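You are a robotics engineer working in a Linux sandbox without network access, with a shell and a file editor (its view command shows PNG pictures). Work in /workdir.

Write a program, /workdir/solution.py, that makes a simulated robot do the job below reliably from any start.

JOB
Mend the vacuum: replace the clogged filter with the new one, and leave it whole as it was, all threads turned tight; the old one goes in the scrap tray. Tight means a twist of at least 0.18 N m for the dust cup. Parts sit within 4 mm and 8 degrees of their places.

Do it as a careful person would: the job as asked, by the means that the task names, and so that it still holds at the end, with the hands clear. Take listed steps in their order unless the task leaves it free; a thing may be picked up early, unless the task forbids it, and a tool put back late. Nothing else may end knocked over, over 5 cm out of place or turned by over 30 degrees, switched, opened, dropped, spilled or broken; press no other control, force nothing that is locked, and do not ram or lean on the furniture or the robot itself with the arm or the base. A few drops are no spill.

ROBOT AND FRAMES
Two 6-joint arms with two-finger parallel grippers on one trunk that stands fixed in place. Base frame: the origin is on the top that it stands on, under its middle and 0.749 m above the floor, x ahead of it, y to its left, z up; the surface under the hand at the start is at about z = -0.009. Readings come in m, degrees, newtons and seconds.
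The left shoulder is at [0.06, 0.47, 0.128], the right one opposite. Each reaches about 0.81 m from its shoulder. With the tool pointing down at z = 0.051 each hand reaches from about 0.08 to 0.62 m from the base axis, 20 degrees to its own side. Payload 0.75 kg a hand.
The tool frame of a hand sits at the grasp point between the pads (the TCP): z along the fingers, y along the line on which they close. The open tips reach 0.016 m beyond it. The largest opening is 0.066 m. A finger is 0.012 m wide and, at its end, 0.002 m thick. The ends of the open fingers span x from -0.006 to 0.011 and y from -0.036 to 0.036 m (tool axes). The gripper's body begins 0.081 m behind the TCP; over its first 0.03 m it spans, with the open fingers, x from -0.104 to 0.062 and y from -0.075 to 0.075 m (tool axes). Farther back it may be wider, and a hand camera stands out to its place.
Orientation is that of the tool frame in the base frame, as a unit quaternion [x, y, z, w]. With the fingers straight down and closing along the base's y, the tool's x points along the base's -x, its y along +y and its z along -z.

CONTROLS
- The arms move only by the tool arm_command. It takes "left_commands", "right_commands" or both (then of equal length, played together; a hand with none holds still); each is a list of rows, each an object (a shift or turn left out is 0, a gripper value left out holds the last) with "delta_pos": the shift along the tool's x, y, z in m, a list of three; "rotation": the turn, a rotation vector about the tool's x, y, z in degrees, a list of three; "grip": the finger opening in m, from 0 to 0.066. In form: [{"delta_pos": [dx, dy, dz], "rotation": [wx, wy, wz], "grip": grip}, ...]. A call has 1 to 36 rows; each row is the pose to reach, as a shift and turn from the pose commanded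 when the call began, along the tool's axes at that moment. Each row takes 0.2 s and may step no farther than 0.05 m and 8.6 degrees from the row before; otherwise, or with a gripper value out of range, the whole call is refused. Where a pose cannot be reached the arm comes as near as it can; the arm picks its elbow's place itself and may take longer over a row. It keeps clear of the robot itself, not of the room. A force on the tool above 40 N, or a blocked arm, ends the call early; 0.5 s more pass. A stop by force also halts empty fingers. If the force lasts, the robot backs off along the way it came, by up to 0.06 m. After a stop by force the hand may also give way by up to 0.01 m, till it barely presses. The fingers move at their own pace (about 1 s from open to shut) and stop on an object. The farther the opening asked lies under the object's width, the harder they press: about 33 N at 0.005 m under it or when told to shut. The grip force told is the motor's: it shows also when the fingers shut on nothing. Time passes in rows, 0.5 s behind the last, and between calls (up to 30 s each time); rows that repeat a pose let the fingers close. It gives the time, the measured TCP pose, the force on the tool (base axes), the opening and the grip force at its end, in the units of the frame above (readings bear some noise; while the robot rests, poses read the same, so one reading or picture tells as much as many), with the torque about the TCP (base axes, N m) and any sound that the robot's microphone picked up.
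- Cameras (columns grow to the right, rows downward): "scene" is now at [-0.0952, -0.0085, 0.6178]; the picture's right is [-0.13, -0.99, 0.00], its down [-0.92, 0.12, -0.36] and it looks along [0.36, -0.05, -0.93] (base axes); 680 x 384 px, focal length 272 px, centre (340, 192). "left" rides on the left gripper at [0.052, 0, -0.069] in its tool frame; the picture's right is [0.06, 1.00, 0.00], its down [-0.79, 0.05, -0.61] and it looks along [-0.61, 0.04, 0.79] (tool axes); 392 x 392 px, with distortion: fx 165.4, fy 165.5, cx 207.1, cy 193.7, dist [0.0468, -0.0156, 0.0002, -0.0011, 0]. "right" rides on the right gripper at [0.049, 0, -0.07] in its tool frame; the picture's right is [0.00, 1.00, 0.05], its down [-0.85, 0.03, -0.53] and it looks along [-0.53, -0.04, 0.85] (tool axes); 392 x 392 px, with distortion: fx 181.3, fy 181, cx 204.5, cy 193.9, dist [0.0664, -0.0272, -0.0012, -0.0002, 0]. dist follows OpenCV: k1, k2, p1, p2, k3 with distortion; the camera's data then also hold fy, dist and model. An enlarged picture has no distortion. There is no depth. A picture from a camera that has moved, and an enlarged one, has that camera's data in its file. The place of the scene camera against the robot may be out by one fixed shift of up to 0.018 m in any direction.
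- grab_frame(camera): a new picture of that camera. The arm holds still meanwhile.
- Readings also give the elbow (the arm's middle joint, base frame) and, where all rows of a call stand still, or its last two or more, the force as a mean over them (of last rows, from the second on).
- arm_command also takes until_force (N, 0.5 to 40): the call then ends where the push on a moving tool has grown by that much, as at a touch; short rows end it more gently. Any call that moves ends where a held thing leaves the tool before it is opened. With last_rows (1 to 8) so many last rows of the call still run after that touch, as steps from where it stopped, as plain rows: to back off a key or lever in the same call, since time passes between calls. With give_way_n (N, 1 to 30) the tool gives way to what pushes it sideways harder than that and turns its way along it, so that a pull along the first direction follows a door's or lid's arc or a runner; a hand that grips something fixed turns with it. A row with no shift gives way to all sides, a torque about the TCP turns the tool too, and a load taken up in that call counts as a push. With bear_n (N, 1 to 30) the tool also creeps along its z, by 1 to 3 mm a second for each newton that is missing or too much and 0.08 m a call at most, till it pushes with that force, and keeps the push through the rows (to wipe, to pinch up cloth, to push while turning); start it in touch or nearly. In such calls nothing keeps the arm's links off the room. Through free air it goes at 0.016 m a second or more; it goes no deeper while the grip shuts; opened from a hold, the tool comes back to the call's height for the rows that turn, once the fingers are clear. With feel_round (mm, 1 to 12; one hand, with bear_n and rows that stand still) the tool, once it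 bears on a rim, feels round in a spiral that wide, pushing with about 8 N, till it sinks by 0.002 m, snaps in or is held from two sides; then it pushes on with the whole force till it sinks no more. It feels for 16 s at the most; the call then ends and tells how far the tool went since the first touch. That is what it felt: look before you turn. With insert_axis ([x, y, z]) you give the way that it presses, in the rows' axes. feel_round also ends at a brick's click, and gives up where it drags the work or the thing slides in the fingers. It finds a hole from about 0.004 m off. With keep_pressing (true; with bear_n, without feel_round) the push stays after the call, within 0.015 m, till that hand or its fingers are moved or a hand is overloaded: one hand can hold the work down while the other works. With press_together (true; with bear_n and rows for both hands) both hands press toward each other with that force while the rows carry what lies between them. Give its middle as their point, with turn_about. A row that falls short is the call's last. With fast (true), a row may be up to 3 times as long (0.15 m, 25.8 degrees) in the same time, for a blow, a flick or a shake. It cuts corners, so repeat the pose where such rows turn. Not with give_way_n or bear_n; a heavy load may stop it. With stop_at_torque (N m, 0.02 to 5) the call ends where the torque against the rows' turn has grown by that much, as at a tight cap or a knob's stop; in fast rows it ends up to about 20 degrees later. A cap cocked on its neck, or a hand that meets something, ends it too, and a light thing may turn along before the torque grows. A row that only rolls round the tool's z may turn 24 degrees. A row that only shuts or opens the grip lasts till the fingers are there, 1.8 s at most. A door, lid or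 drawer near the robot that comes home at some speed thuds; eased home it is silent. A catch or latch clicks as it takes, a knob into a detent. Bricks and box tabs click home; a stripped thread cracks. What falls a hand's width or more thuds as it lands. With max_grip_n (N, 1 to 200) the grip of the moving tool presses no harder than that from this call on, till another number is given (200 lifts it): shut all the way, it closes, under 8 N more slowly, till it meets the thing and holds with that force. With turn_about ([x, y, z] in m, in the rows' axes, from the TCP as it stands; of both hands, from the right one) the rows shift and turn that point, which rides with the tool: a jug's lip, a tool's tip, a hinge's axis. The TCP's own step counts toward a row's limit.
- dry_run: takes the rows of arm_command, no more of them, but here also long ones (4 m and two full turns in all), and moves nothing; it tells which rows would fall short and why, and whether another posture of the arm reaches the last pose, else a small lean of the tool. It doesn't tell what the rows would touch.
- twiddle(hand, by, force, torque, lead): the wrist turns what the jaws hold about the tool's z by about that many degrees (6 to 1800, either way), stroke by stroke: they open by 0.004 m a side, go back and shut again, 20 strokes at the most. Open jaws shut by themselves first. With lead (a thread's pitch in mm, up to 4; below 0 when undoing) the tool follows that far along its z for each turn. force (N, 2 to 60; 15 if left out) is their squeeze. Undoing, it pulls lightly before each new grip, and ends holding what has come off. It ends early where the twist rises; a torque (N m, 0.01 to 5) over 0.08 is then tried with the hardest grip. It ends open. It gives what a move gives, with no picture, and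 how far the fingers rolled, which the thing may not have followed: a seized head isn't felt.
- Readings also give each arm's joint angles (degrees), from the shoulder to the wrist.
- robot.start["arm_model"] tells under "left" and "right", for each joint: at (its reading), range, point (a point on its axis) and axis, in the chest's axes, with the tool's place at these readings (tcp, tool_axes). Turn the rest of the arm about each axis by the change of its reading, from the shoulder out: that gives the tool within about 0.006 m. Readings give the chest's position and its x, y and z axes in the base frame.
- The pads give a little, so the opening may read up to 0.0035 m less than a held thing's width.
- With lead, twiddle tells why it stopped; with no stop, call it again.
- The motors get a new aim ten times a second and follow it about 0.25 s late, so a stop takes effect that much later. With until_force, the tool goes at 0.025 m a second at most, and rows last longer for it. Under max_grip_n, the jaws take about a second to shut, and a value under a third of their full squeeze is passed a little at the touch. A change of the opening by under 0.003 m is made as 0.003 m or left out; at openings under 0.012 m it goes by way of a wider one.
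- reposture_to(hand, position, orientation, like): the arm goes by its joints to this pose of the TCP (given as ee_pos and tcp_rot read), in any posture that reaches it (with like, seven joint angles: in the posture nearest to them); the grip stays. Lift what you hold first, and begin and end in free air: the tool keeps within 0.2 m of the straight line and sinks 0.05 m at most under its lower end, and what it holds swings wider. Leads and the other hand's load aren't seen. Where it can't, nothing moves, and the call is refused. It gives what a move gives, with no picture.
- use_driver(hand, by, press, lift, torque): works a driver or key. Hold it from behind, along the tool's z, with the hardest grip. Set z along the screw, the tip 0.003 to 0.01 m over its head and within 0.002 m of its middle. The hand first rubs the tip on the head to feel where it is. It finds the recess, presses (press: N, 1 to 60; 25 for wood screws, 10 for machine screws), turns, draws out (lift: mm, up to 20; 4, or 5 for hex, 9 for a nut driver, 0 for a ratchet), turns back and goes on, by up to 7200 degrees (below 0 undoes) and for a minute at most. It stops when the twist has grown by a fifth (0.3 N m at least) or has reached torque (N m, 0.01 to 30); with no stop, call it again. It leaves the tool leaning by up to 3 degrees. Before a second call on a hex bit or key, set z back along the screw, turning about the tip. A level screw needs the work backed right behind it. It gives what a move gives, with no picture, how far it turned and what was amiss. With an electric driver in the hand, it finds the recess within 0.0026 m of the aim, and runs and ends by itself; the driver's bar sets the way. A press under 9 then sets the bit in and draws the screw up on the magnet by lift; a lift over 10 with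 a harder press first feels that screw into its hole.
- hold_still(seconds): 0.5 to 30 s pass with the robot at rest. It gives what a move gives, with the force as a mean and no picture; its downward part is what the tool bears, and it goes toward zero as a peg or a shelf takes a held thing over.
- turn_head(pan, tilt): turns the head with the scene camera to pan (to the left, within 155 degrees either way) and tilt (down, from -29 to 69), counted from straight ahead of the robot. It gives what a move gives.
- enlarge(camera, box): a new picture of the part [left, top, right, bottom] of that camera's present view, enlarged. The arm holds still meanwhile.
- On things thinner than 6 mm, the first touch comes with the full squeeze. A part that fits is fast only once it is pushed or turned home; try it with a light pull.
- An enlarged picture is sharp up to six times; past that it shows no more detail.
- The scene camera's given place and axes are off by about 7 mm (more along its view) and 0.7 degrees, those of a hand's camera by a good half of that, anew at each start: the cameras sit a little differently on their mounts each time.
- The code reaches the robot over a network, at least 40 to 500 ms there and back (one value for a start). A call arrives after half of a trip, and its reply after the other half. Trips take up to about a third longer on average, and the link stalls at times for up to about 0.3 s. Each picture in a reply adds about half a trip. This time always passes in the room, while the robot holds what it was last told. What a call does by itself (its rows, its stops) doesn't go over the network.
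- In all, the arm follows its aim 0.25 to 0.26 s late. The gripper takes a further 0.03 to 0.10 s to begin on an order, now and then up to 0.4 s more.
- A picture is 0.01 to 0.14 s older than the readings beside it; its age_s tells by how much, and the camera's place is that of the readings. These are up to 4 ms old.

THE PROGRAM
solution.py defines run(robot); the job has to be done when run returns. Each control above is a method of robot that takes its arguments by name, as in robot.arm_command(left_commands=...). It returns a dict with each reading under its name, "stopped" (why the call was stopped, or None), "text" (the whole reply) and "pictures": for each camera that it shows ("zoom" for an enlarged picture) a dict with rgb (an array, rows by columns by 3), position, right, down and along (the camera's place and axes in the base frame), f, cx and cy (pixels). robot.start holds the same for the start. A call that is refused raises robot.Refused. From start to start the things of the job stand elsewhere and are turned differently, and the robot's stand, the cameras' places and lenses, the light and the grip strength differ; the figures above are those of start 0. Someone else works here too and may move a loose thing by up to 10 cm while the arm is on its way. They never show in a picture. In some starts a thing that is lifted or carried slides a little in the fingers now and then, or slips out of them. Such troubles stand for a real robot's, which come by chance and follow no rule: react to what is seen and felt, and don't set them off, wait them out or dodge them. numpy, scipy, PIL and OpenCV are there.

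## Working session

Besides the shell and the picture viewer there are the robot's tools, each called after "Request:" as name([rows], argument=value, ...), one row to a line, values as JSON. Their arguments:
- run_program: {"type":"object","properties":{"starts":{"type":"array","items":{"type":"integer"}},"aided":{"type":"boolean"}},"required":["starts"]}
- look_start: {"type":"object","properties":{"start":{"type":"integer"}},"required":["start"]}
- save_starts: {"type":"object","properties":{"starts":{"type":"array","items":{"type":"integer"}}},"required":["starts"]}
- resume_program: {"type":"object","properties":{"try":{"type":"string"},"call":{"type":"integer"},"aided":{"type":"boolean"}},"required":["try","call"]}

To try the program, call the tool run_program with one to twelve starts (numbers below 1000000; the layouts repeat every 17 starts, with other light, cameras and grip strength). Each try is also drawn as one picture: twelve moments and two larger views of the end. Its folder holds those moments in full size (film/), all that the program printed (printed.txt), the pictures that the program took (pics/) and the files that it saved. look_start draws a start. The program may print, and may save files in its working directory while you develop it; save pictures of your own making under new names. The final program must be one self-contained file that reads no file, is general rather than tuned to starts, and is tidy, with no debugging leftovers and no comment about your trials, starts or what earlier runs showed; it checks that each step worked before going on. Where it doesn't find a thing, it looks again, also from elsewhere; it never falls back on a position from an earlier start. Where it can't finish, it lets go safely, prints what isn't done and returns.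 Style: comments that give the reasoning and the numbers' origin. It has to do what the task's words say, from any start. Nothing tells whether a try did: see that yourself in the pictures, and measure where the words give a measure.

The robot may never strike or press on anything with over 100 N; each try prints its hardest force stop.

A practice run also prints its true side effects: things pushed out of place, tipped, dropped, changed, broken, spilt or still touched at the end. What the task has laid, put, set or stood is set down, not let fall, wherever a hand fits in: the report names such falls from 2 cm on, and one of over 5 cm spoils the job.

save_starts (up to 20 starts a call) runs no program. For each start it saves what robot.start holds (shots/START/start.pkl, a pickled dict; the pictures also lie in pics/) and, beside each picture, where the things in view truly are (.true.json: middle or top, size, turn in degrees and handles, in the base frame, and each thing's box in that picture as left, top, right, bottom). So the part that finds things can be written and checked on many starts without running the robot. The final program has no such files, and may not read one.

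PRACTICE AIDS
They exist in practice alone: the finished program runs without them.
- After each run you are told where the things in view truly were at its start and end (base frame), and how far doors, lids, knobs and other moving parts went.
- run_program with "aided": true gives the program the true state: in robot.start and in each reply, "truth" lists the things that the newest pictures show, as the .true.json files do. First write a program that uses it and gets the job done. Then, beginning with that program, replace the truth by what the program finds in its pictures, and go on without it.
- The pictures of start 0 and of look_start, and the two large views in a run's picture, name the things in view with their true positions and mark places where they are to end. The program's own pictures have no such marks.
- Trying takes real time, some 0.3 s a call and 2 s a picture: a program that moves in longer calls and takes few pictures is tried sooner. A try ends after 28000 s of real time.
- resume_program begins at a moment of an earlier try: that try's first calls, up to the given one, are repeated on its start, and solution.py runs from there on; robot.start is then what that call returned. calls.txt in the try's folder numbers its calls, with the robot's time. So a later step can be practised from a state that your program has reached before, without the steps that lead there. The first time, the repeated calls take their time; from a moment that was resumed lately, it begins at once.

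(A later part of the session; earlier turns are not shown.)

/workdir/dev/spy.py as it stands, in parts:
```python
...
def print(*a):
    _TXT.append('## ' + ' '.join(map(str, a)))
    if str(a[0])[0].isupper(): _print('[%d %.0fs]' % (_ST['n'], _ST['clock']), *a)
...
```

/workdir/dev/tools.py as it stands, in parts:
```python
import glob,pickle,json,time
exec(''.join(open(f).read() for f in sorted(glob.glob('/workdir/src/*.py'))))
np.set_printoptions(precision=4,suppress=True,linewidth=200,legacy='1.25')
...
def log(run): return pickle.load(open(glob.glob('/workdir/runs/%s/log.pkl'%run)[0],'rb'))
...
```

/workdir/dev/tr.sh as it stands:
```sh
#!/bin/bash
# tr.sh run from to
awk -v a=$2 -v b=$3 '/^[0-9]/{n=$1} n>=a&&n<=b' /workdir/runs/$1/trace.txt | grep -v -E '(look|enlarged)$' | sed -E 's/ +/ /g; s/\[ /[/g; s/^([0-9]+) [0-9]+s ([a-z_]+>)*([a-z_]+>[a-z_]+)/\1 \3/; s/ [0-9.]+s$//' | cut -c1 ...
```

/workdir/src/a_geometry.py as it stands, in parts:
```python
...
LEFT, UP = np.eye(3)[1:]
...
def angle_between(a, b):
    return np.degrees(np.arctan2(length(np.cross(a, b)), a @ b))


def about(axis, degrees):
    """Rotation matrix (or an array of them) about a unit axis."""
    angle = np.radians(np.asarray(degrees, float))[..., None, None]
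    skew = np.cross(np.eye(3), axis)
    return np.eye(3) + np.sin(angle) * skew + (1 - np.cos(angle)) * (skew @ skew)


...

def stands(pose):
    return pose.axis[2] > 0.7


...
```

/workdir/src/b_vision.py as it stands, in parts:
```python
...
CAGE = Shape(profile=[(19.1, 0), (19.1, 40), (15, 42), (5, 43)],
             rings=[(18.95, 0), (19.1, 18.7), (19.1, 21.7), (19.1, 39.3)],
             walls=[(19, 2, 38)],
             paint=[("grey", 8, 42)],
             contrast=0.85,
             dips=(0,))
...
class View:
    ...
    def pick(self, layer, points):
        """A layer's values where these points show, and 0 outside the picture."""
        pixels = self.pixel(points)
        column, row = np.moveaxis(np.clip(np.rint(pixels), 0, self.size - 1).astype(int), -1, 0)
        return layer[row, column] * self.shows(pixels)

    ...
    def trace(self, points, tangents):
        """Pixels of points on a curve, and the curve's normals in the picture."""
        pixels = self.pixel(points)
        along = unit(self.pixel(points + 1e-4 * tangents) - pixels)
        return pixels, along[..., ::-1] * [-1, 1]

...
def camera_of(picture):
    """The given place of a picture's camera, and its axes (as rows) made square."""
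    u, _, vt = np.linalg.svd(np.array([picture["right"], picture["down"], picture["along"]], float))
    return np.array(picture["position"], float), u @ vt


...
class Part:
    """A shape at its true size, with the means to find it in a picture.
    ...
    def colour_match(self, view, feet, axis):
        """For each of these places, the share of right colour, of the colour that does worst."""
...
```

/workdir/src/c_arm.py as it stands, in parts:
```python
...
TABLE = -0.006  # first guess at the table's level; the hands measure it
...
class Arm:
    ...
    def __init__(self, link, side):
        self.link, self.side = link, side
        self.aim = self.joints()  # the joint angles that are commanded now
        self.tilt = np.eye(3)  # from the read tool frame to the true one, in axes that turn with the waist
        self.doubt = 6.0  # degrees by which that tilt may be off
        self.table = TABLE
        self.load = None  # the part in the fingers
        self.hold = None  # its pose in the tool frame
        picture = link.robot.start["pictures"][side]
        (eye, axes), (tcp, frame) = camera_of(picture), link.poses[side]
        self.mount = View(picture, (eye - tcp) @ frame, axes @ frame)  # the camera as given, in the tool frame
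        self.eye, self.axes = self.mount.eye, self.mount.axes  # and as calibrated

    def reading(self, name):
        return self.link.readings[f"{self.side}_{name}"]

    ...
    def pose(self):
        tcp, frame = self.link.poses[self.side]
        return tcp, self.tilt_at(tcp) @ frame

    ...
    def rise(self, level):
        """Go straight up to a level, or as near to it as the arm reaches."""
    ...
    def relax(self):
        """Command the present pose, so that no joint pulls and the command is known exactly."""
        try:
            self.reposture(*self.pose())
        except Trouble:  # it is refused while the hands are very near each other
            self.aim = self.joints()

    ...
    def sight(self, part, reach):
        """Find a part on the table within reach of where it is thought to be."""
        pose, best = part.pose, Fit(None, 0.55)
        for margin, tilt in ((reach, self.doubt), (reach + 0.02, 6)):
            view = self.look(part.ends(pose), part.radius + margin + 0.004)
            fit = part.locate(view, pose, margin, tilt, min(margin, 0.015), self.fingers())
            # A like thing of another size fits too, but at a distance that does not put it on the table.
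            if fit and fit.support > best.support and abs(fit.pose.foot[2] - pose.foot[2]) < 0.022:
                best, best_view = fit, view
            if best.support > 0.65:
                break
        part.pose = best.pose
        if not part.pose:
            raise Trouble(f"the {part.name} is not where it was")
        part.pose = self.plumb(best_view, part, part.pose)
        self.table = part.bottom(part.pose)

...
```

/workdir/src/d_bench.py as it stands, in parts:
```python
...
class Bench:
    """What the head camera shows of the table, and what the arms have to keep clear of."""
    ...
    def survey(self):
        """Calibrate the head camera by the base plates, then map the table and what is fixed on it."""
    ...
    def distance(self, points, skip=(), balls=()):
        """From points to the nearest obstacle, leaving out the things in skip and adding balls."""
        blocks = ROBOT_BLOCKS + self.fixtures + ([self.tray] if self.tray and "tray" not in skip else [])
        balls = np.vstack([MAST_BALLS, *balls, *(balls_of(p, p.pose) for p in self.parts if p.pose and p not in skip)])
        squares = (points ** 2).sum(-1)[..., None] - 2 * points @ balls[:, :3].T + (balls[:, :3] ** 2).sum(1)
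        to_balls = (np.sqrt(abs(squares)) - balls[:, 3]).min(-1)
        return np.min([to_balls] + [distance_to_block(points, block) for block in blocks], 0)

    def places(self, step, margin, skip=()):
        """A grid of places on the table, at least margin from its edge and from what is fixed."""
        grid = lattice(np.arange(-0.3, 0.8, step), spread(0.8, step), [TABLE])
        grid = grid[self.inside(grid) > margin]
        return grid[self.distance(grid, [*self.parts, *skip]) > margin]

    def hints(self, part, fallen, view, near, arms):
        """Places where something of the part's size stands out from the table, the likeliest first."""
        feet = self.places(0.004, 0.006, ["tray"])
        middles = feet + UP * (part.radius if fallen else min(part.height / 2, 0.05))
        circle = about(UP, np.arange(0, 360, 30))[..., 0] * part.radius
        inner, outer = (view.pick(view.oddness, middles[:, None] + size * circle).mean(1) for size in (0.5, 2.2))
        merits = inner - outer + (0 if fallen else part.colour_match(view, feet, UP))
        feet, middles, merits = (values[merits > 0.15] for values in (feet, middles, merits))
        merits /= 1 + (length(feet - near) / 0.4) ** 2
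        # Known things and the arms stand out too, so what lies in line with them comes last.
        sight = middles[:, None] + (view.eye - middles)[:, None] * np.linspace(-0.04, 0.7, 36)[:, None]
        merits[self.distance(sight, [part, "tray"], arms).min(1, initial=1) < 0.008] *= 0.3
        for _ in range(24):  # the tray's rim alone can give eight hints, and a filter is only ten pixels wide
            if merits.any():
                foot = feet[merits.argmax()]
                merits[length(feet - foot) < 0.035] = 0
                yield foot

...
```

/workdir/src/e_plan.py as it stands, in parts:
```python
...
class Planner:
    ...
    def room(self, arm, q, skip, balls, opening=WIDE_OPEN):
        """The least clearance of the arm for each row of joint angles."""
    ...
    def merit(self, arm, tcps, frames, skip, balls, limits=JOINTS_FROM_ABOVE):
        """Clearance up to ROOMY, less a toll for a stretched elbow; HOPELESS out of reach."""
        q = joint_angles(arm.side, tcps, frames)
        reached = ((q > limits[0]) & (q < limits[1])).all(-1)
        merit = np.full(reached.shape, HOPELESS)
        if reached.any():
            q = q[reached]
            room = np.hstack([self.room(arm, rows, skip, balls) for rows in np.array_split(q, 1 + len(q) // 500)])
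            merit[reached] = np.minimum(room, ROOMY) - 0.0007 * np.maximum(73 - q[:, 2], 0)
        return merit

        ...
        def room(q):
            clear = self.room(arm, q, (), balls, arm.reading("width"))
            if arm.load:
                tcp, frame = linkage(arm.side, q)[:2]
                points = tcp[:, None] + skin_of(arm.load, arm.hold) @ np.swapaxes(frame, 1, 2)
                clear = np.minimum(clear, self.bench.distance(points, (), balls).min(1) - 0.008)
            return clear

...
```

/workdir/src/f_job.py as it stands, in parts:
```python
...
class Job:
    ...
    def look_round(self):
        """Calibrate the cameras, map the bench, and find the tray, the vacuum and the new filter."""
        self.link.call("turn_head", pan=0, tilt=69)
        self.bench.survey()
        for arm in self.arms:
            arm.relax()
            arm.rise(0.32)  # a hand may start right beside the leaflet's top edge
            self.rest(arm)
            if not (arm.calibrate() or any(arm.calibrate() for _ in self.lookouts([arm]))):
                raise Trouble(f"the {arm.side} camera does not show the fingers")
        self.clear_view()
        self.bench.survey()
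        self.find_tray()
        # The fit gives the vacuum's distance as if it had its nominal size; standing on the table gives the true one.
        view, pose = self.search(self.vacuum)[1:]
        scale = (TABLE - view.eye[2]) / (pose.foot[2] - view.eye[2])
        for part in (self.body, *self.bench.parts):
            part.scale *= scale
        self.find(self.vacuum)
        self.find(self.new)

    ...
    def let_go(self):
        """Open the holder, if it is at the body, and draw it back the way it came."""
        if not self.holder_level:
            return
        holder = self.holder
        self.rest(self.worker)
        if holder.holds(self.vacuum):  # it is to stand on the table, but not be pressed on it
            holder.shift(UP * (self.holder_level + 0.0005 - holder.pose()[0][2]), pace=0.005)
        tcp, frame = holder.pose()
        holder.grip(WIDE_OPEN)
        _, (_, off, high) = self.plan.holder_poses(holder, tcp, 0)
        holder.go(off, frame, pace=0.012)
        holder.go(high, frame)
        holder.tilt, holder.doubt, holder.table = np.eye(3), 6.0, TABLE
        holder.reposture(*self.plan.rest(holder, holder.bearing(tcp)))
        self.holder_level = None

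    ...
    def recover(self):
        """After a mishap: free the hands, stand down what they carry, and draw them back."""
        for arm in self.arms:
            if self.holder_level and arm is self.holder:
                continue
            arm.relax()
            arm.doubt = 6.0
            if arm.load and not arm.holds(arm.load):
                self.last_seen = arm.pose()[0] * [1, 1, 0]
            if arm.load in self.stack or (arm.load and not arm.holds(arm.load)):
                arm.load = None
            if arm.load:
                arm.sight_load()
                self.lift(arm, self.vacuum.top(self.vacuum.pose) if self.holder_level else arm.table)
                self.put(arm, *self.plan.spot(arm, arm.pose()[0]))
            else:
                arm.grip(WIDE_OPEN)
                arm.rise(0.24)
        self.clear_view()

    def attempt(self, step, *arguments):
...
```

View /tmp/a.png

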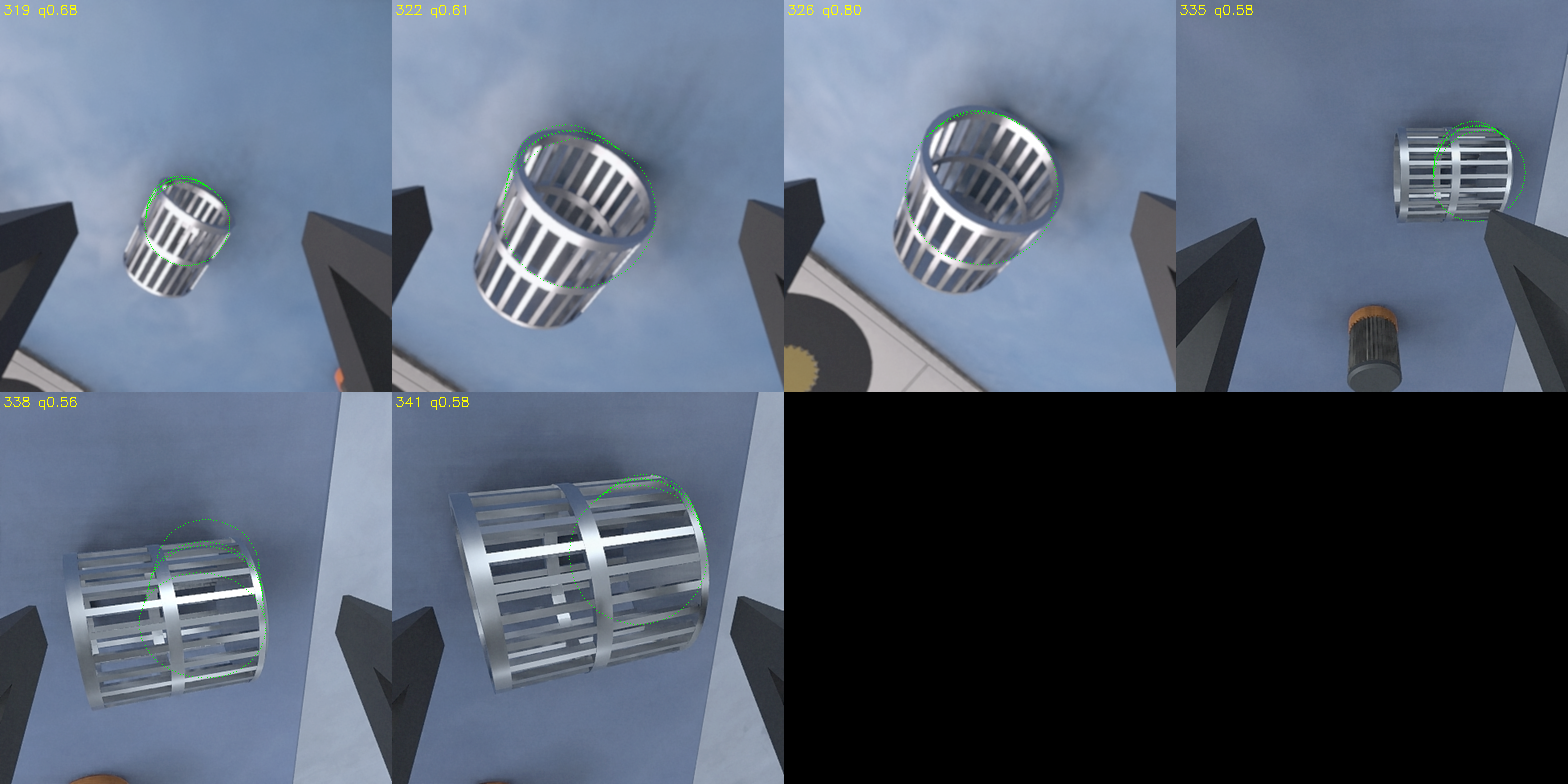

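```bash
cd /workdir; ls runs/*/trace.txt | wc -l; cat > /tmp/s1.py <<'E'
import glob,re,numpy as np,collections
D=collections.defaultdict(list)
for f in sorted(glob.glob('/workdir/runs/*/trace.txt')):
    r=f.split('/')[-2]
    if int(r[:3])<18 or int(r[:3])>=42: continue
    where='';n=0
    for l in open(f):
        if l[0].isdigit():
            p=l.split(); n=p[0]; where=p[2] if len(p)>2 else ''
        m=re.match(r'\s+fit (.*): q([\d.]+) foot \[(.*)\] d \[(.*)\] ax \[(.*)\]',l)
        if m and where.endswith('sight>look'):
            a=lambda s:np.array(s.split(),float)
            q=float(m[2])
            if q>0.55: D[m[1]+('/hold' if 'hold_body>sight' in where else '')].append((np.hypot(*a(m[5])),a(m[3])[2],a(m[4])[2],q,r,n,where[-30:]))
for k,v in D.items():
    A=np.array([x[:4] for x in v]); print(k,len(v))
    for i,nm in enumerate(('ax','z','dz','q')): print('   ',nm,np.percentile(A[:,i],[0,1,5,50,95,99,100]).round(2))
    print('   ',[(round(x[0],1),)+x[1:] for x in sorted(v,reverse=True)[:3]])
    print('   ',[(round(x[0],1),)+x[1:] for x in sorted(v,key=lambda x:x[3])[:3]])
E
python3 /tmp/s1.py | sed 's/np.float64//g'
```

```text
126
vacuum/hold 355
    ax [0.   0.   0.1  0.61 3.98 4.77 5.1 ]
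    z [-22.1  -20.69 -17.93  -6.9    5.8    9.89  10.9 ]
    dz [-14.9  -14.3   -8.55   0.1   10.96  14.87  16.9 ]
    q [0.62 0.71 0.76 0.85 0.92 0.94 0.97]
    [((5.1), (-15.8), (-5.9), 0.91, '036_start110', '309', 'l>inspect>hold_body>sight>look'), ((5.0), (-15.9), (-5.4), 0.86, '026_start76', '83', 't>inspect>hold_body>sight>look'), ((4.9), (-14.1), (-4.5), 0.87, '025_start59', '76', 't>inspect>hold_body>sight>look')]
    [((0.5), (-7.3), (4.3), 0.62, '020_start6', '32', 't>inspect>hold_body>sight>look'), ((0.0), (-11.6), (0.0), 0.7, '020_start6', '30', 't>inspect>hold_body>sight>look'), ((0.6), (2.7), (0.5), 0.7, '039_start324', '244', 'l>inspect>hold_body>sight>look')]
vacuum 1629
    ax [0.   0.   0.   0.14 1.19 3.76 4.39]
    z [-12.8  -11.6  -10.8   -5.6   -1.14   0.4    1.5 ]
    dz [-9.6  -3.99 -1.46  0.    1.    2.87  5.2 ]
    q [0.65 0.7  0.73 0.81 0.89 0.9  0.92]
    [((4.4), (-10.9), (-4.9), 0.86, '033_start100', '26', '_ready>set_up>hover>sight>look'), ((4.3), (-9.7), (-3.7), 0.86, '036_start117', '26', '_ready>set_up>hover>sight>look'), ((4.0), (-9.7), (-3.7), 0.9, '021_start15', '27', '_ready>set_up>hover>sight>look')]
    [((0.2), (-4.3), (-1.0), 0.65, '025_start63', '313', 'stall>inspect>hover>sight>look'), ((0.4), (-7.2), (-0.3), 0.65, '033_start96', '178', 'rmost>inspect>hover>sight>look'), ((0.1), (-2.8), (0.0), 0.66, '021_start14', '78', 'rmost>inspect>hover>sight>look')]
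dust cup 188
    ax [0.   0.1  0.2  0.5  0.84 1.16 1.46]
    z [-11.5  -11.4  -11.    -6.    -0.93  -0.37  -0.1 ]
    dz [-5.7  -1.52 -0.7  -0.1   0.57  1.    1.3 ]
    q [0.65 0.67 0.69 0.78 0.84 0.87 0.89]
    [((1.5), (-10.0), (-0.5), 0.72, '036_start117', '153', 'remove>put>set_down>sight>look'), ((1.4), (-0.4), (-0.4), 0.75, '024_start52', '120', 'remove>put>set_down>sight>look'), ((1.1), (-11.1), (-0.6), 0.76, '022_start25', '182', 'remove>put>set_down>sight>look')]
    [((0.7), (-10.3), (-0.1), 0.65, '025_start70', '112', 'remove>put>set_down>sight>look'), ((0.4), (-10.5), (0.1), 0.67, '021_start15', '135', 'remove>put>set_down>sight>look'), ((0.3), (-9.1), (0.6), 0.67, '036_start105', '120', 'remove>put>set_down>sight>look')]
cage 195
    ax [ 0.    0.    0.14  0.45  1.22  9.31 11.37]
    z [-16.   -11.97 -10.26  -4.5    0.33   0.8    0.9 ]
    dz [-6.8  -5.86 -3.13 -0.1   1.53  5.67  7.2 ]
    q [0.56 0.65 0.72 0.83 0.94 0.96 0.98]
    [((11.4), (-14.6), (-5.4), 0.82, '025_start59', '258', 'install>take>hover>sight>look'), ((9.6), (0.5), (5.6), 0.73, '021_start14', '221', 'install>take>hover>sight>look'), ((9.3), (-5.5), (-4.0), 0.83, '021_start14', '218', 'install>take>hover>sight>look')]
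    [((0.7), (-16.0), (-6.8), 0.56, '025_start59', '257', 'install>take>hover>sight>look'), ((0.4), (-8.2), (-6.8), 0.57, '021_start14', '217', 'install>take>hover>sight>look'), ((0.4), (-8.1), (-3.1), 0.65, '023_start26', '195', 'remove>put>set_down>sight>look')]
clogged filter 531
    ax [ 0.    0.    0.    0.41  7.59  9.12 11.82]
    z [-16.3  -14.94 -13.3   -5.8    0.1    2.68   4.2 ]
    dz [-9.7  -8.85 -3.05 -0.6   1.55  5.35  9.2 ]
    q [0.6  0.66 0.75 0.86 0.92 0.93 0.94]
    [((11.8), (1.6), (2.6), 0.89, '024_start52', '378', 'scrap>take>hover>sight>look'), ((9.9), (-14.4), (0.4), 0.78, '022_start25', '450', 'scrap>take>hover>sight>look'), ((9.9), (-6.0), (0.8), 0.91, '024_start46', '440', 'ap>stage>take>hover>sight>look')]
    [((7.5), (-14.6), (0.3), 0.6, '022_start25', '446', 'scrap>take>hover>sight>look'), ((3.0), (-16.3), (-6.6), 0.6, '025_start59', '403', 'scrap>take>hover>sight>look'), ((1.1), (-7.6), (0.5), 0.6, '033_start97', '425', 'scrap>take>hover>sight>look')]
new filter 249
    ax [ 0.    0.    0.    0.2   1.14  4.38 10.24]
    z [-15.2  -12.51 -11.6   -6.5   -2.5   -1.5   -1.1 ]
    dz [-6.7  -6.   -4.62  0.1   4.    5.75  7.2 ]
    q [0.65 0.74 0.79 0.87 0.92 0.93 0.93]
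    [((10.2), (-11.8), (2.4), 0.84, '026_start85', '222', 'install>take>hover>sight>look'), ((6.4), (-12.2), (-6.2), 0.89, '022_start25', '68', 'dy>stage>take>hover>sight>look'), ((6.2), (-6.8), (-0.8), 0.89, '026_start77', '54', 'dy>stage>take>hover>sight>look')]
    [((0.5), (-12.3), (0.5), 0.65, '022_start25', '70', 'dy>stage>take>hover>sight>look'), ((0.4), (-5.0), (0.3), 0.69, '024_start51', '51', 'dy>stage>take>hover>sight>look'), ((0.7), (-6.0), (0.3), 0.73, '037_start111', '62', 'dy>stage>take>hover>sight>look')]
```

```bash
cd /workdir; tail -32 runs/044_start110/calls.txt | cut -c1-170; echo; tail -12 runs/044_start115/calls.txt | cut -c1-170; ls runs/044_start110/pics | tail -5; ls -la runs/044_start96/log.pkl runs/044_start85/log.pkl; grep -c enlarge runs/044_start*/calls.txt
```

```text
375 620.3 s arm_command
376 622.8 s arm_command
377 623.0 s enlarge
378 623.3 s enlarge
379 623.6 s enlarge
380 629.6 s arm_command
381 631.5 s arm_command
382 633.0 s arm_command
383 634.0 s arm_command
384 634.9 s arm_command
385 635.8 s arm_command
386 636.7 s arm_command
387 637.6 s arm_command
388 638.7 s arm_command
389 641.6 s arm_command
390 642.7 s arm_command
391 649.9 s arm_command
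392 650.0 s grab_frame
393 654.5 s arm_command
394 654.7 s enlarge
395 655.4 s enlarge
396 660.1 s arm_command
397 660.3 s enlarge
398 660.6 s enlarge
399 661.0 s enlarge
400 665.2 s reposture_to
401 666.1 s arm_command
402 667.0 s reposture_to
403 667.9 s arm_command
404 674.0 s arm_command
405 677.0 s arm_command
406 677.1 s grab_frame

531 1132.3 s enlarge
532 1136.9 s arm_command
533 1137.5 s enlarge
534 1138.2 s enlarge
535 1139.2 s enlarge
536 1143.2 s reposture_to
537 1144.4 s arm_command
538 1145.6 s reposture_to
539 1146.8 s arm_command
540 1153.1 s arm_command
541 1159.7 s arm_command
542 1160.2 s grab_frame
443_zoom.png
444_zoom.json
444_zoom.png
451_scene.json
451_scene.png
-rw-r--r-- 1 agent agent 202110030 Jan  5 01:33 runs/044_start85/log.pkl
-rw-r--r-- 1 agent agent 204242151 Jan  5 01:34 runs/044_start96/log.pkl
runs/044_start110/calls.txt:140
runs/044_start115/calls.txt:206
runs/044_start85/calls.txt:250
runs/044_start96/calls.txt:252
```

```bash
cd /workdir; cat > /tmp/s2.py <<'E'
exec(open('/workdir/dev/tools.py').read())
import os
R=[]
for f in sorted(glob.glob('/workdir/runs/*/log.pkl')):
    r=f.split('/')[-2]
    if int(r[:3])<21: continue
    try: L=log(r)
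    except Exception as x: continue
    cam={e['n']:camera_of(e['rep']['pictures']['zoom'])[1] for e in L if e['kind']=='call' and e['name']=='enlarge'}
    for e in L:
        if e['kind']=='fit' and e['where'].endswith('sight>locate') and e['fit'] and e['fit'][1]>0.55 and e['fit'][0][1][2]>.7:
            ax=cam[e['n']].T@(e['axes']@e['fit'][0][1])
            R.append((round(float(angle_between(ax,UP)),1),r,e['n'],e['part']['name'],round(float(e['fit'][1]),2)))
    del L
R.sort(reverse=True); print(len(R),np.percentile([x[0] for x in R],[1,50,95,99]))
for x in R[:30]: print(x)
E
time python3 /tmp/s2.py
```

```text
3251 [0.4  2.3  4.5  8.95]
(43.8, '044_start96', 326, 'cage', 0.8)
(32.3, '044_start85', 341, 'cage', 0.58)
(31.8, '044_start96', 322, 'cage', 0.61)
(18.4, '044_start85', 338, 'cage', 0.56)
(16.8, '044_start96', 319, 'cage', 0.68)
(14.3, '025_start59', 258, 'cage', 0.82)
(13.3, '026_start85', 222, 'new filter', 0.84)
(13.0, '044_start85', 335, 'cage', 0.58)
(12.4, '043_start108', 352, 'cage', 0.9)
(12.1, '022_start25', 446, 'clogged filter', 0.6)
(12.0, '024_start52', 378, 'clogged filter', 0.89)
(11.6, '022_start17', 428, 'clogged filter', 0.74)
(11.5, '022_start17', 440, 'clogged filter', 0.75)
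(11.5, '022_start17', 415, 'clogged filter', 0.79)
(11.5, '022_start17', 390, 'clogged filter', 0.81)
(11.5, '022_start17', 377, 'clogged filter', 0.88)
(11.4, '022_start17', 402, 'clogged filter', 0.76)
(11.2, '023_start35', 661, 'clogged filter', 0.94)
(11.2, '023_start35', 641, 'clogged filter', 0.93)
(11.2, '023_start35', 593, 'clogged filter', 0.93)
(11.2, '023_start35', 486, 'clogged filter', 0.92)
(11.1, '042_start324', 259, 'cage', 0.85)
(11.1, '023_start35', 800, 'clogged filter', 0.93)
(11.1, '023_start35', 730, 'clogged filter', 0.93)
(11.1, '023_start35', 573, 'clogged filter', 0.94)
(11.1, '023_start35', 527, 'clogged filter', 0.94)
(10.9, '023_start35', 686, 'clogged filter', 0.93)
(10.8, '023_start35', 780, 'clogged filter', 0.93)
(10.2, '024_start46', 440, 'clogged filter', 0.91)
(10.1, '021_start14', 218, 'cage', 0.83)
real	0m38.251s
user	0m6.134s
sys	0m4.951s
```

```bash
cd /workdir; cat > /tmp/m1.py <<'E'
exec(open('/workdir/dev/tools.py').read())
from PIL import Image
import resource,sys
def pic(p):
    d=json.load(open(p+'.json')); d['rgb']=np.array(Image.open(p+'.png').convert('RGB')); return d
class L:
    def __init__(s,p): s.p=p
    def call(s,c,**k): return {'pictures':{'scene':s.p}}
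for r in ('044_start110','044_start115','044_start96','038_start327'):
    f=sorted(glob.glob('/workdir/runs/%s/pics/*_scene.png'%r))[-1][:-4]
    b=Bench(L(pic(f))); b.survey(); part=Part('cage',CAGE,28); view=b.view
    feet=b.places(0.004,0.006,['tray']); middles=feet+UP*0.02
    circle = about(UP, np.arange(0, 360, 30))[..., 0] * part.radius
    inner, outer = (view.pick(view.oddness, middles[:, None] + size * circle).mean(1) for size in (0.5, 2.2))
    m=inner-outer+part.colour_match(view,feet,UP)
    print(f,len(feet),(m>0.15).sum(),(inner-outer>0.1).sum(),resource.getrusage(0).ru_maxrss/1e3)
E
python3 /tmp/m1.py
```

```text
/workdir/runs/044_start110/pics/451_scene 44939 42361 8323 173.4
/workdir/runs/044_start115/pics/592_scene 43403 37546 7417 191.472
/workdir/runs/044_start96/pics/534_scene 47624 21808 8237 200.508
/workdir/runs/038_start327/pics/503_scene 42951 34313 5599 201.904
```

```bash
cd /workdir; cat dev/ed.py; cat > /tmp/e1.py <<'E'
import re
def sub(f,a,b):
    p='/workdir/src/'+f; s=open(p).read(); assert s.count(a)==1,(f,a,s.count(a)); open(p,'w').write(s.replace(a,b))
sub('a_geometry.py','''def stands(pose):''','''def in_batches(function, rows):
    """Apply a function to a few hundred rows at a time, which bounds the memory that it takes."""
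    return np.hstack([function(batch) for batch in np.array_split(rows, 1 + len(rows) // 500)])


def stands(pose):''')
sub('d_bench.py','''        merits[self.distance(sight, [part, "tray"], arms).min(1, initial=1) < 0.008] *= 0.3
''','''        merits[in_batches(lambda rays: self.distance(rays, [part, "tray"], arms).min(1), sight) < 0.008] *= 0.3
''')
sub('e_plan.py','''            room = np.hstack([self.room(arm, rows, skip, balls) for rows in np.array_split(q, 1 + len(q) // 500)])
''','''            room = in_batches(lambda rows: self.room(arm, rows, skip, balls), q)
''')
sub('c_arm.py','''        self.tilt = np.eye(3)  # from the read tool frame to the true one, in axes that turn with the waist
        self.doubt = 6.0  # degrees by which that tilt may be off
        self.table = TABLE
''','''        self.forget()
''')
sub('c_arm.py','''    def reading(self, name):
''','''    def forget(self):
        """Drop what the camera has shown of the readings' errors."""
        self.tilt = np.eye(3)  # from the read tool frame to the true one, in axes that turn with the waist
        self.doubt = 6.0  # degrees by which that tilt may be off
        self.table = TABLE

    def reading(self, name):
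''')
sub('c_arm.py','''            # A like thing of another size fits too, but at a distance that does not put it on the table.
            if fit and fit.support > best.support and abs(fit.pose.foot[2] - pose.foot[2]) < 0.022:
''','''            # A like thing of another size, or a fallen one, may fit too, but off the table or leaning.
            if (fit and fit.support > best.support and abs(fit.pose.foot[2] - pose.foot[2]) < 0.022
                    and angle_between(fit.pose.axis, pose.axis) < 13):
''')
sub('f_job.py','''        holder.tilt, holder.doubt, holder.table = np.eye(3), 6.0, TABLE
''','''        holder.forget()
''')
sub('f_job.py','''            arm.relax()
            arm.doubt = 6.0
''','''            arm.relax()
''')
sub('f_job.py','''                arm.rise(0.24)
''','''                arm.rise(0.24)
            arm.forget()
''')
E
python3 /tmp/e1.py; cat > /tmp/m2.py <<'E'
exec(open('/tmp/m1.py').read().split("for r in")[0])
b=Bench(L(pic('/workdir/runs/044_start110/pics/451_scene'))); b.survey(); part=Part('cage',CAGE,28)
t=time.time(); print(np.array(list(b.hints(part,False,b.view,np.array([.3,-.35,0]),[np.random.rand(60,4)*.1])))[:6], time.time()-t, resource.getrusage(0).ru_maxrss/1e3)
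print(in_batches(lambda rays: b.distance(rays, [part, "tray"], ()).min(1), np.zeros((0,36,3))))
E
python3 /tmp/m2.py; ./build.sh dev dev/knock.py
```

```text
def sub(f,a,b):
    f='/workdir/'+f; s=open(f).read(); assert s.count(a)==1,(f,a,s.count(a)); open(f,'w').write(s.replace(a,b))
def block(f,a,b,new):
    """replace from the start of a up to the start of b (None: the end)"""
    f='/workdir/'+f; s=open(f).read(); assert s.count(a)==1,(f,a,s.count(a)); i=s.index(a); j=len(s) if b is None else s.index(b,i+1); open(f,'w').write(s[:i]+new+s[j:])
[[ 0.336 -0.24  -0.006]
 [ 0.312 -0.352 -0.006]
 [ 0.248 -0.372 -0.006]
 [ 0.204 -0.324 -0.006]
 [ 0.348 -0.388 -0.006]
 [ 0.196 -0.268 -0.006]] 2.904360771179199 199.136
[]
2096 solution.py
```

Request:
run_program(starts=[110,96,85,115], aided=true)

```text
start 110: the program ran to its end; ended at 1681 s after 935 calls; force stops 5, the hardest at 58 N; side effects: none; picture: runs/045_start110/film.png
truly, at the start (base frame, m): vacuum body middle [0.136, -0.286, 0.035], turned -172.0 degrees; new filter middle [0.166, 0.082, 0.013], turned -111.0 degrees; steel filter cage middle [0.136, -0.286, 0.102], turned -172.0 degrees; dust cup middle [0.136, -0.286, 0.119], turned -172.0 degrees; scrap tray inside top [0.313, 0.34, -0.006], turned -109.0 degrees; scrap tray middle [0.313, 0.34, 0.004], turned -109.0 degrees
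truly, at the end (base frame, m): vacuum body middle [0.161, -0.236, 0.035], turned -171.0 degrees; new filter middle [0.161, -0.235, 0.095], turned 36.0 degrees; steel filter cage middle [0.321, -0.264, 0.011], turned -98.0 degrees; dust cup middle [0.272, -0.387, 0.04], turned 60.0 degrees; clogged filter middle [0.304, -0.01, 0.013], turned 154.0 degrees; scrap tray inside top [0.313, 0.34, -0.006], turned -109.0 degrees; scrap tray middle [0.313, 0.34, 0.004], turned -109.0 degrees
[265 462s] Knocked new filter [135  40] [([0.341, -0.265, 0.006], 91)]
[269 468s] Trouble: the new filter is not where it was.
[337 569s] Stood new filter True
[363 616s] Knocked cage [-120   40] [([0.375, -0.347, 0.009], 90)]
[366 621s] Trouble: the cage is not where it was.
[435 732s] Stood cage True
[442 748s] Knocked dust cup [ 0.9 -0.4] [([0.299, -0.392, 0.016], 90)]
[445 751s] Trouble: the dust cup is not where it was.
[515 868s] Stood dust cup True
[541 908s] Knocked cage [-60  40] [([0.413, -0.332, 0.011], 180)]
[545 915s] Stood cage True
[617 1041s] Trouble: the right arm was stopped: stopped in row 7 (right hand): the force on the tool passed its limit at 56 N (the readings are from after the stop); the commanded pose is now the measured one.
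[685 1173s] Trouble: the right arm was stopped: stopped in row 7 (right hand): the force on the tool passed its limit at 48 N (the readings are from after the stop); the commanded pose is now the measured one.
[738 1280s] Trouble: the cage has been moved.
[788 1385s] Trouble: the right arm was stopped: stopped in row 7 (right hand): the force on the tool passed its limit at 49 N (the readings are from after the stop); the commanded pose is now the measured one.
[850 1508s] Trouble: the right arm was stopped: stopped in row 7 (right hand): the force on the tool passed its limit at 58 N (the readings are from after the stop); the commanded pose is now the measured one.
[911 1629s] Trouble: the right arm was stopped: stopped in row 7 (right hand): the force on the tool passed its limit at 55 N (the readings are from after the stop); the commanded pose is now the measured one.
[935 1681s] Not done: fit the cage; fit the dust cup; turn the dust cup tight; put the clogged filter in the scrap tray; leave the vacuum in its place.

start 96: the program ran to its end; ended at 2098 s after 978 calls; force stops 5, the hardest at 52 N; side effects: none; picture: runs/045_start96/film.png
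truly, at the start (base frame, m): vacuum body middle [0.306, -0.255, 0.04], turned -122.0 degrees; new filter middle [0.286, -0.068, 0.017], turned -24.0 degrees; steel filter cage middle [0.306, -0.255, 0.108], turned -122.0 degrees; dust cup middle [0.306, -0.255, 0.126], turned -45.0 degrees; clogged filter middle [0.306, -0.255, 0.101], turned -122.0 degrees; scrap tray inside top [0.258, 0.075, -0.003], turned 166.0 degrees
truly, at the end (base frame, m): vacuum body middle [0.173, -0.196, 0.04], turned -125.0 degrees; new filter middle [0.173, -0.196, 0.101], turned -134.0 degrees; steel filter cage middle [0.342, -0.217, 0.015], turned 86.0 degrees; dust cup middle [0.249, -0.323, 0.045], turned 158.0 degrees; clogged filter middle [0.338, -0.018, 0.017], turned -104.0 degrees; scrap tray inside top [0.258, 0.075, -0.003], turned 166.0 degrees
[217 461s] Knocked new filter [-30  40] [([0.401, -0.129, 0.009], 91)]
[220 468s] Trouble: the new filter is not where it was.
[291 602s] Stood new filter True
[309 644s] Knocked cage [-75  40] [([0.318, -0.203, 0.013], 90)]
[312 650s] Trouble: the cage is not where it was.
[345 696s] Trouble: the cage is not where it was.
[411 818s] Stood cage True
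[418 837s] Knocked dust cup [ 1.  -0.1] [([0.282, -0.331, 0.02], 90)]
[421 840s] Trouble: the dust cup is not where it was.
[483 982s] Stood dust cup True
[502 1024s] Knocked cage [-75  40] [([0.384, -0.172, 0.015], 180)]
[509 1036s] Stood cage True
[545 1109s] Trouble: the new filter has been moved.
[628 1280s] Trouble: the right arm was stopped: stopped in row 7 (right hand): the force on the tool passed its limit at 52 N (the readings are from after the stop); the commanded pose is now the measured one.
[689 1420s] Trouble: the right arm was stopped: stopped in row 7 (right hand): the force on the tool passed its limit at 49 N (the readings are from after the stop); the commanded pose is now the measured one.
[759 1594s] Trouble: the right arm was stopped: stopped in row 7 (right hand): the force on the tool passed its limit at 47 N (the readings are from after the stop); the commanded pose is now the measured one.
[819 1741s] Trouble: the right arm was stopped: stopped in row 7 (right hand): the force on the tool passed its limit at 45 N (the readings are from after the stop); the commanded pose is now the measured one.
[887 1891s] Trouble: the right arm was stopped: stopped in row 7 (right hand): the force on the tool passed its limit at 47 N (the readings are from after the stop); the commanded pose is now the measured one.
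[968 2064s] Trouble: the cage slid in the fingers.
[978 2098s] Not done: fit the cage; fit the dust cup; turn the dust cup tight; put the clogged filter in the scrap tray; leave the vacuum in its place.

start 85: the program ran to its end; ended at 180 s after 95 calls; force stops 12, the hardest at 55 N; side effects: kv cup is still touched; picture: runs/045_start85/film.png
truly, at the start (base frame, m): vacuum body middle [0.078, 0.271, 0.038], turned 139.0 degrees; new filter middle [0.064, 0.133, 0.015], turned -154.0 degrees; steel filter cage middle [0.078, 0.271, 0.108], turned 139.0 degrees; dust cup middle [0.078, 0.271, 0.127], turned -139.0 degrees; clogged filter middle [0.078, 0.271, 0.101], turned 139.0 degrees; scrap tray inside top [0.081, -0.281, -0.005], turned 94.0 degrees; scrap tray middle [0.081, -0.281, 0.005], turned 94.0 degrees
truly, at the end (base frame, m): vacuum body middle [0.095, 0.206, 0.039], turned 152.0 degrees; new filter middle [0.064, 0.133, 0.015], turned -154.0 degrees; steel filter cage middle [0.096, 0.206, 0.108], turned 149.0 degrees; dust cup middle [0.095, 0.205, 0.127], turned -132.0 degrees; clogged filter middle [0.095, 0.205, 0.101], turned 150.0 degrees; scrap tray inside top [0.081, -0.281, -0.005], turned 94.0 degrees; scrap tray middle [0.081, -0.281, 0.005], turned 94.0 degrees
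as stopped: stopped in row 18 (left hand): the force on the tool passed its limit at 50 N (the readings are from after the stop); the commanded pose is now the measured one.
[56 93s] Trouble: the left arm was stopped: stopped in row 4 (left hand): the force on the tool passed its limit at 48 N (the readings are from after the stop); the commanded pose is now the measured one.
[60 103s] Trouble: the left arm was stopped: stopped in row 4 (left hand): the force on the tool passed its limit at 54 N (the readings are from after the stop); the commanded pose is now the measured one.
[64 112s] Trouble: the left arm was stopped: stopped in row 4 (left hand): the force on the tool passed its limit at 55 N (the readings are from after the stop); the commanded pose is now the measured one.
[68 122s] Trouble: the left arm was stopped: stopped in row 4 (left hand): the force on the tool passed its limit at 55 N (the readings are from after the stop); the commanded pose is now the measured one.
[72 131s] Trouble: the left arm was stopped: stopped in row 4 (left hand): the force on the tool passed its limit at 48 N (the readings are from after the stop); the commanded pose is now the measured one.
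[77 141s] Trouble: the left arm was stopped: stopped in row 4 (left hand): the force on the tool passed its limit at 54 N (the readings are from after the stop); the commanded pose is now the measured one.
[81 150s] Trouble: the left arm was stopped: stopped in row 4 (left hand): the force on the tool passed its limit at 44 N (the readings are from after the stop); the commanded pose is now the measured one.
[85 160s] Trouble: the left arm was stopped: stopped in row 4 (left hand): the force on the tool passed its limit at 52 N (the readings are from after the stop); the commanded pose is now the measured one.
[90 170s] Trouble: the left arm was stopped: stopped in row 4 (left hand): the force on the tool passed its limit at 53 N (the readings are from after the stop); the commanded pose is now the measured one.
[95 180s] Trouble: the left arm was stopped: stopped in row 4 (left hand): the force on the tool passed its limit at 48 N (the readings are from after the stop); the commanded pose is now the measured one.
[95 180s] Not done: get the work place ready; take the dust cup off; take the cage off; take the clogged filter off; fit the new filter; fit the cage; fit the dust cup; turn the dust cup tight; put the clogged filter in the scrap tray; leave the vacuum in its place.

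start 115: the program ran to its end; ended at 2340 s after 1087 calls; force stops 6, the hardest at 44 N; side effects: none; picture: runs/045_start115/film.png
truly, at the start (base frame, m): vacuum body middle [0.317, -0.322, 0.039], turned -59.0 degrees; new filter middle [0.235, -0.501, 0.016], turned -126.0 degrees; steel filter cage middle [0.317, -0.322, 0.105], turned -59.0 degrees; dust cup middle [0.317, -0.322, 0.123], turned 53.0 degrees; clogged filter middle [0.317, -0.322, 0.098], turned -59.0 degrees; scrap tray inside top [0.109, 0.276, -0.003], turned -134.0 degrees; scrap tray middle [0.109, 0.276, 0.007], turned -134.0 degrees
truly, at the end (base frame, m): vacuum body middle [0.304, -0.184, 0.039], turned -58.0 degrees; new filter middle [0.304, -0.183, 0.098], turned -141.0 degrees; steel filter cage middle [0.421, -0.278, 0.015], turned 73.0 degrees; dust cup middle [0.282, -0.323, 0.044], turned 19.0 degrees; clogged filter middle [0.061, -0.098, 0.016], turned -80.0 degrees; scrap tray inside top [0.109, 0.276, -0.003], turned -134.0 degrees; scrap tray middle [0.109, 0.276, 0.007], turned -134.0 degrees
[202 449s] Knocked new filter [-105   40] [([0.274, -0.479, 0.009], 91)]
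[205 454s] Trouble: the new filter is not where it was.
[311 663s] Stood new filter True
[335 723s] Knocked cage [120  40] [([0.433, -0.286, 0.012], 89)]
[338 730s] Trouble: the cage is not where it was.
[407 865s] Stood cage True
[414 887s] Knocked dust cup [-0.9  0.4] [([0.243, -0.283, 0.019], 90)]
[418 891s] Trouble: the dust cup is not where it was.
[461 971s] Trouble: the dust cup is not between the fingers.
[498 1062s] Stood dust cup True
[515 1105s] Knocked cage [30 40] [([0.399, -0.281, 0.012], 90)]
[519 1112s] Trouble: the cage is not where it was.
[625 1326s] Trouble: the cage is not where it was.
[639 1363s] Stood cage True
[720 1532s] Trouble: the right arm was stopped: stopped in row 8 (right hand): the force on the tool passed its limit at 43 N (the readings are from after the stop); the commanded pose is now the measured one.
[785 1677s] Trouble: the right arm was stopped: stopped in row 8 (right hand): the force on the tool passed its limit at 44 N (the readings are from after the stop); the commanded pose is now the measured one.
[851 1828s] Trouble: the right arm was stopped: stopped in row 8 (right hand): the force on the tool passed its limit at 43 N (the readings are from after the stop); the commanded pose is now the measured one.
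[915 1973s] Trouble: the right arm was stopped: stopped in row 8 (right hand): the force on the tool passed its limit at 42 N (the readings are from after the stop); the commanded pose is now the measured one.
[990 2129s] Trouble: the right arm was stopped: stopped in row 8 (right hand): the force on the tool passed its limit at 42 N (the readings are from after the stop); the commanded pose is now the measured one.
[1063 2280s] Trouble: the right arm was stopped: stopped in row 8 (right hand): the force on the tool passed its limit at 42 N (the readings are from after the stop); the commanded pose is now the measured one.
[1087 2339s] Not done: fit the cage; fit the dust cup; turn the dust cup tight; put the clogged filter in the scrap tray; leave the vacuum in its place.
```

```bash
cd /workdir; dev/tr.sh 045_start85 20 64 260
```

```text
20 search>overview
 fit new filter: q0.90 foot [68.3 134.9 -16.3] d [0.3 2.9 -10.3] ax [-0.6 -0.2]
22 hover>travel l [79.8 271.8 227.3] F[3 -7 5] T-0.02 w66.0 g0
 fit vacuum: q0.87 foot [102.2 288.1 -9. ] d [22.8 17.2 -3. ] ax [-2.5 -2.7]
24 hover>go l [91.9 277.2 213.5] F[-2 -1 5] T0.07 w66.0 g0
 fit vacuum: q0.85 foot [92.5 276.5 -9.7] d [0.6 -0.5 0.5] ax [-0.2 0.1]
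26 hover>travel l [92.7 275.4 223.7] F[0 7 -7] T0.0 w66.0 g0
 fit vacuum: q0.85 foot [91.3 277. -9.5] d [-0.6 -0.1 0.2] ax [-0. -0.]
29 clasp>settle l [92.3 276.5 224. ] F[1 4 -4] T0.02 w66.0 g0
30 clasp>go l [90.3 276.4 156.3] F[-1 0 5] T0.0 w66.0 g0
 fit vacuum: q0.81 foot [91.3 277. -9.6] d [0. 0. -0.2] ax [0. -0.]
32 clasp>go l [91.7 276.6 115.8] F[1 0 6] T0.04 w66.0 g0
 fit vacuum: q0.84 foot [90.7 276.9 -9.7] d [-0.6 -0.1 -0.1] ax [0.1 0.1]
35 clasp>grip l [91.6 276.6 115.4] F[0 -1 11] T0.1 w52.3 g29
36 shift>go l [92.5 277.1 144.6] F[0 -2 -11] T-0.04 w52.3 g29 {body [78 273 67] t1 y139.0} {cage [79 272 137] t1 y139.0} {dust cup [79 272 156] t1 y-139.0} {clogged filter [79 272 130] t1 y139.0}
 fit vacuum: q0.87 foot [91.3 278.7 19.6] d [-1.1 0. 0.2] ax [0.4 -0.4]
38 bring>travel l [117. 205.7 143.4] F[3 -10 1] T-0.05 w56.6 g0 !! stopped in row 7 (left hand): the force on the tool passed its limit at 40 N (the readings are from after the stop); the commanded pose is now the measured one {body [97 210 39] t3 y152.0} {cag
39 relax>reposture l [116.3 206.4 143.2] F[0 2 -4] T0.0 w54.9 g0 {dust cup [101 212 128] t3 y-131.0}
## RAISED in get_ready>set_up>put>bring>travel
## Trouble: the left arm was stopped: stopped in row 7 (left hand): the force on the tool passed its limit at 40 N (the readings are from after the stop); the commanded pose is now the measured one.
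40 relax>reposture l [115.9 206.4 143.2] F[1 -2 -1] T0.01 w54.9 g0
 fit vacuum: q0.11 foot [115.6 207.7 18.2] d [0.1 0.1 -0.1] ax [0.2 -0.2]
 fit vacuum: NONE
 fit vacuum: q0.75 foot [106.8 216.3 -8.7] d [-13.7 31. -28.9] ax [2.5 0.5]
42 shift>go l [116.5 204.6 174.5] F[0 -2 -8] T-0.01 w54.9 g0 {body [95 210 38] t0 y152.0} {cage [96 208 108] t0 y150.0} {dust cup [95 210 127] t0 y-131.0} {clogged filter [95 209 101] t0 y150.0}
 fit vacuum: q0.15 foot [106.9 213.6 22.5] d [-0.1 -0.5 -0.2] ax [2.8 0.8]
 fit vacuum: NONE
 fit vacuum: q0.78 foot [106.9 216.3 -9.9] d [-6.2 29.5 -33. ] ax [0.1 -0.2]
44 shift>go l [117.2 204.6 205.2] F[2 -2 -8] T-0.03 w54.9 g0
 fit vacuum: q0.34 foot [107.1 217.2 20.8] d [-0.3 0.6 -0. ] ax [0.1 -0.3]
 fit vacuum: q0.50 foot [106.8 216.8 1. ] d [-5.7 22.2 -19.5] ax [0.3 0. ]
 fit vacuum: q0.82 foot [107.2 216.4 -9.7] d [-7.9 32.8 -31.1] ax [0. -0.2]
46 shift>go l [117.3 204.1 236. ] F[1 0 -7] T-0.02 w54.9 g0
 fit vacuum: q0.33 foot [107.3 216.8 21.1] d [-0.1 1.1 -0.1] ax [0.1 -0.2]
 fit vacuum: q0.89 foot [107.2 216.4 -9.4] d [-6.1 26.3 -30.4] ax [0. -0.1]
48 bring>travel l [140.1 219.7 265.2] F[-1 -2 -7] T0.02 w54.9 g0
 fit vacuum: q0.12 foot [129.4 229.6 19.7] d [0. -0. -0.] ax [-0. 0.4]
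 fit vacuum: NONE
 fit vacuum: NONE
 fit vacuum: NONE
50 set_down>go l [140.4 217.8 195.3] F[-3 8 -5] T0.03 w54.9 g0 !! stopped in row 18 (left hand): the force on the tool passed its limit at 50 N (the readings are from after the stop); the commanded pose is now the measured one {cage [96 211 108] t0 y150.0} {cl
51 relax>reposture l [140.6 218. 195.4] F[2 -1 -1] T-0.04 w54.9 g0
## RAISED in recover>put>set_down>go
## Trouble: the left arm was stopped: stopped in row 18 (left hand): the force on the tool passed its limit at 50 N (the readings are from after the stop); the commanded pose is now the measured one.
52 relax>reposture l [140.6 218. 195.4] F[2 -1 -1] T-0.01 w54.9 g0
 fit vacuum: q0.08 foot [141.8 210.6 51.5] d [0.1 -0.1 0. ] ax [-0.3 2.9]
 fit vacuum: NONE
 fit vacuum: NONE
 fit vacuum: NONE
55 bring>travel l [139.8 214.4 195.1] F[-2 3 0] T0.0 w54.8 g0 !! stopped in row 4 (left hand): the force on the tool passed its limit at 48 N (the readings are from after the stop); the commanded pose is now the measured one {cage [95 208 108] t1 y150.0} {dust
56 relax>reposture l [139.5 214.9 195.1] F[-1 2 -2] T0.0 w54.8 g0
## RAISED in recover>put>bring>travel
## Trouble: the left arm was stopped: stopped in row 4 (left hand): the force on the tool passed its limit at 48 N (the readings are from after the stop); the commanded pose is now the measured one.
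57 relax>reposture l [139.5 214.9 195.1] F[-1 0 -3] T0.0 w54.8 g0
 fit vacuum: q0.08 foot [141.3 203.5 50.9] d [0.2 -0. -0.1] ax [-0.4 4.5]
 fit vacuum: NONE
 fit vacuum: NONE
 fit vacuum: NONE
59 bring>travel l [140.6 214.4 194.9] F[-1 5 -2] T0.0 w54.8 g0 !! stopped in row 4 (left hand): the force on the tool passed its limit at 54 N (the readings are from after the stop); the commanded pose is now the measured one 
60 relax>reposture l [140.7 214.5 194.9] F[-1 -1 0] T-0.01 w54.8 g0
## RAISED in recover>put>bring>travel
## Trouble: the left arm was stopped: stopped in row 4 (left hand): the force on the tool passed its limit at 54 N (the readings are from after the stop); the commanded pose is now the measured one.
61 relax>reposture l [140.7 214.5 194.9] F[-1 -1 -1] T-0.02 w54.8 g0
 fit vacuum: q0.09 foot [142. 201.9 51.3] d [0.1 0.1 -0.1] ax [-0.4 5. ]
 fit vacuum: NONE
 fit vacuum: NONE
 fit vacuum: NONE
63 bring>travel l [141. 212.6 195.1] F[-2 2 0] T-0.03 w54.8 g0 !! stopped in row 4 (left hand): the force on the tool passed its limit at 55 N (the readings are from after the stop); the commanded pose is now the measured one {dust cup [95 205 127] t2 y-131.0}
64 relax>reposture l [141. 213. 195.] F[1 -1 3] T-0.06 w54.8 g0
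## RAISED in recover>put>bring>travel
## Trouble: the left arm was stopped: stopped in row 4 (left hand): the force on the tool passed its limit at 55 N (the readings are from after the stop); the commanded pose is now the measured one.
```

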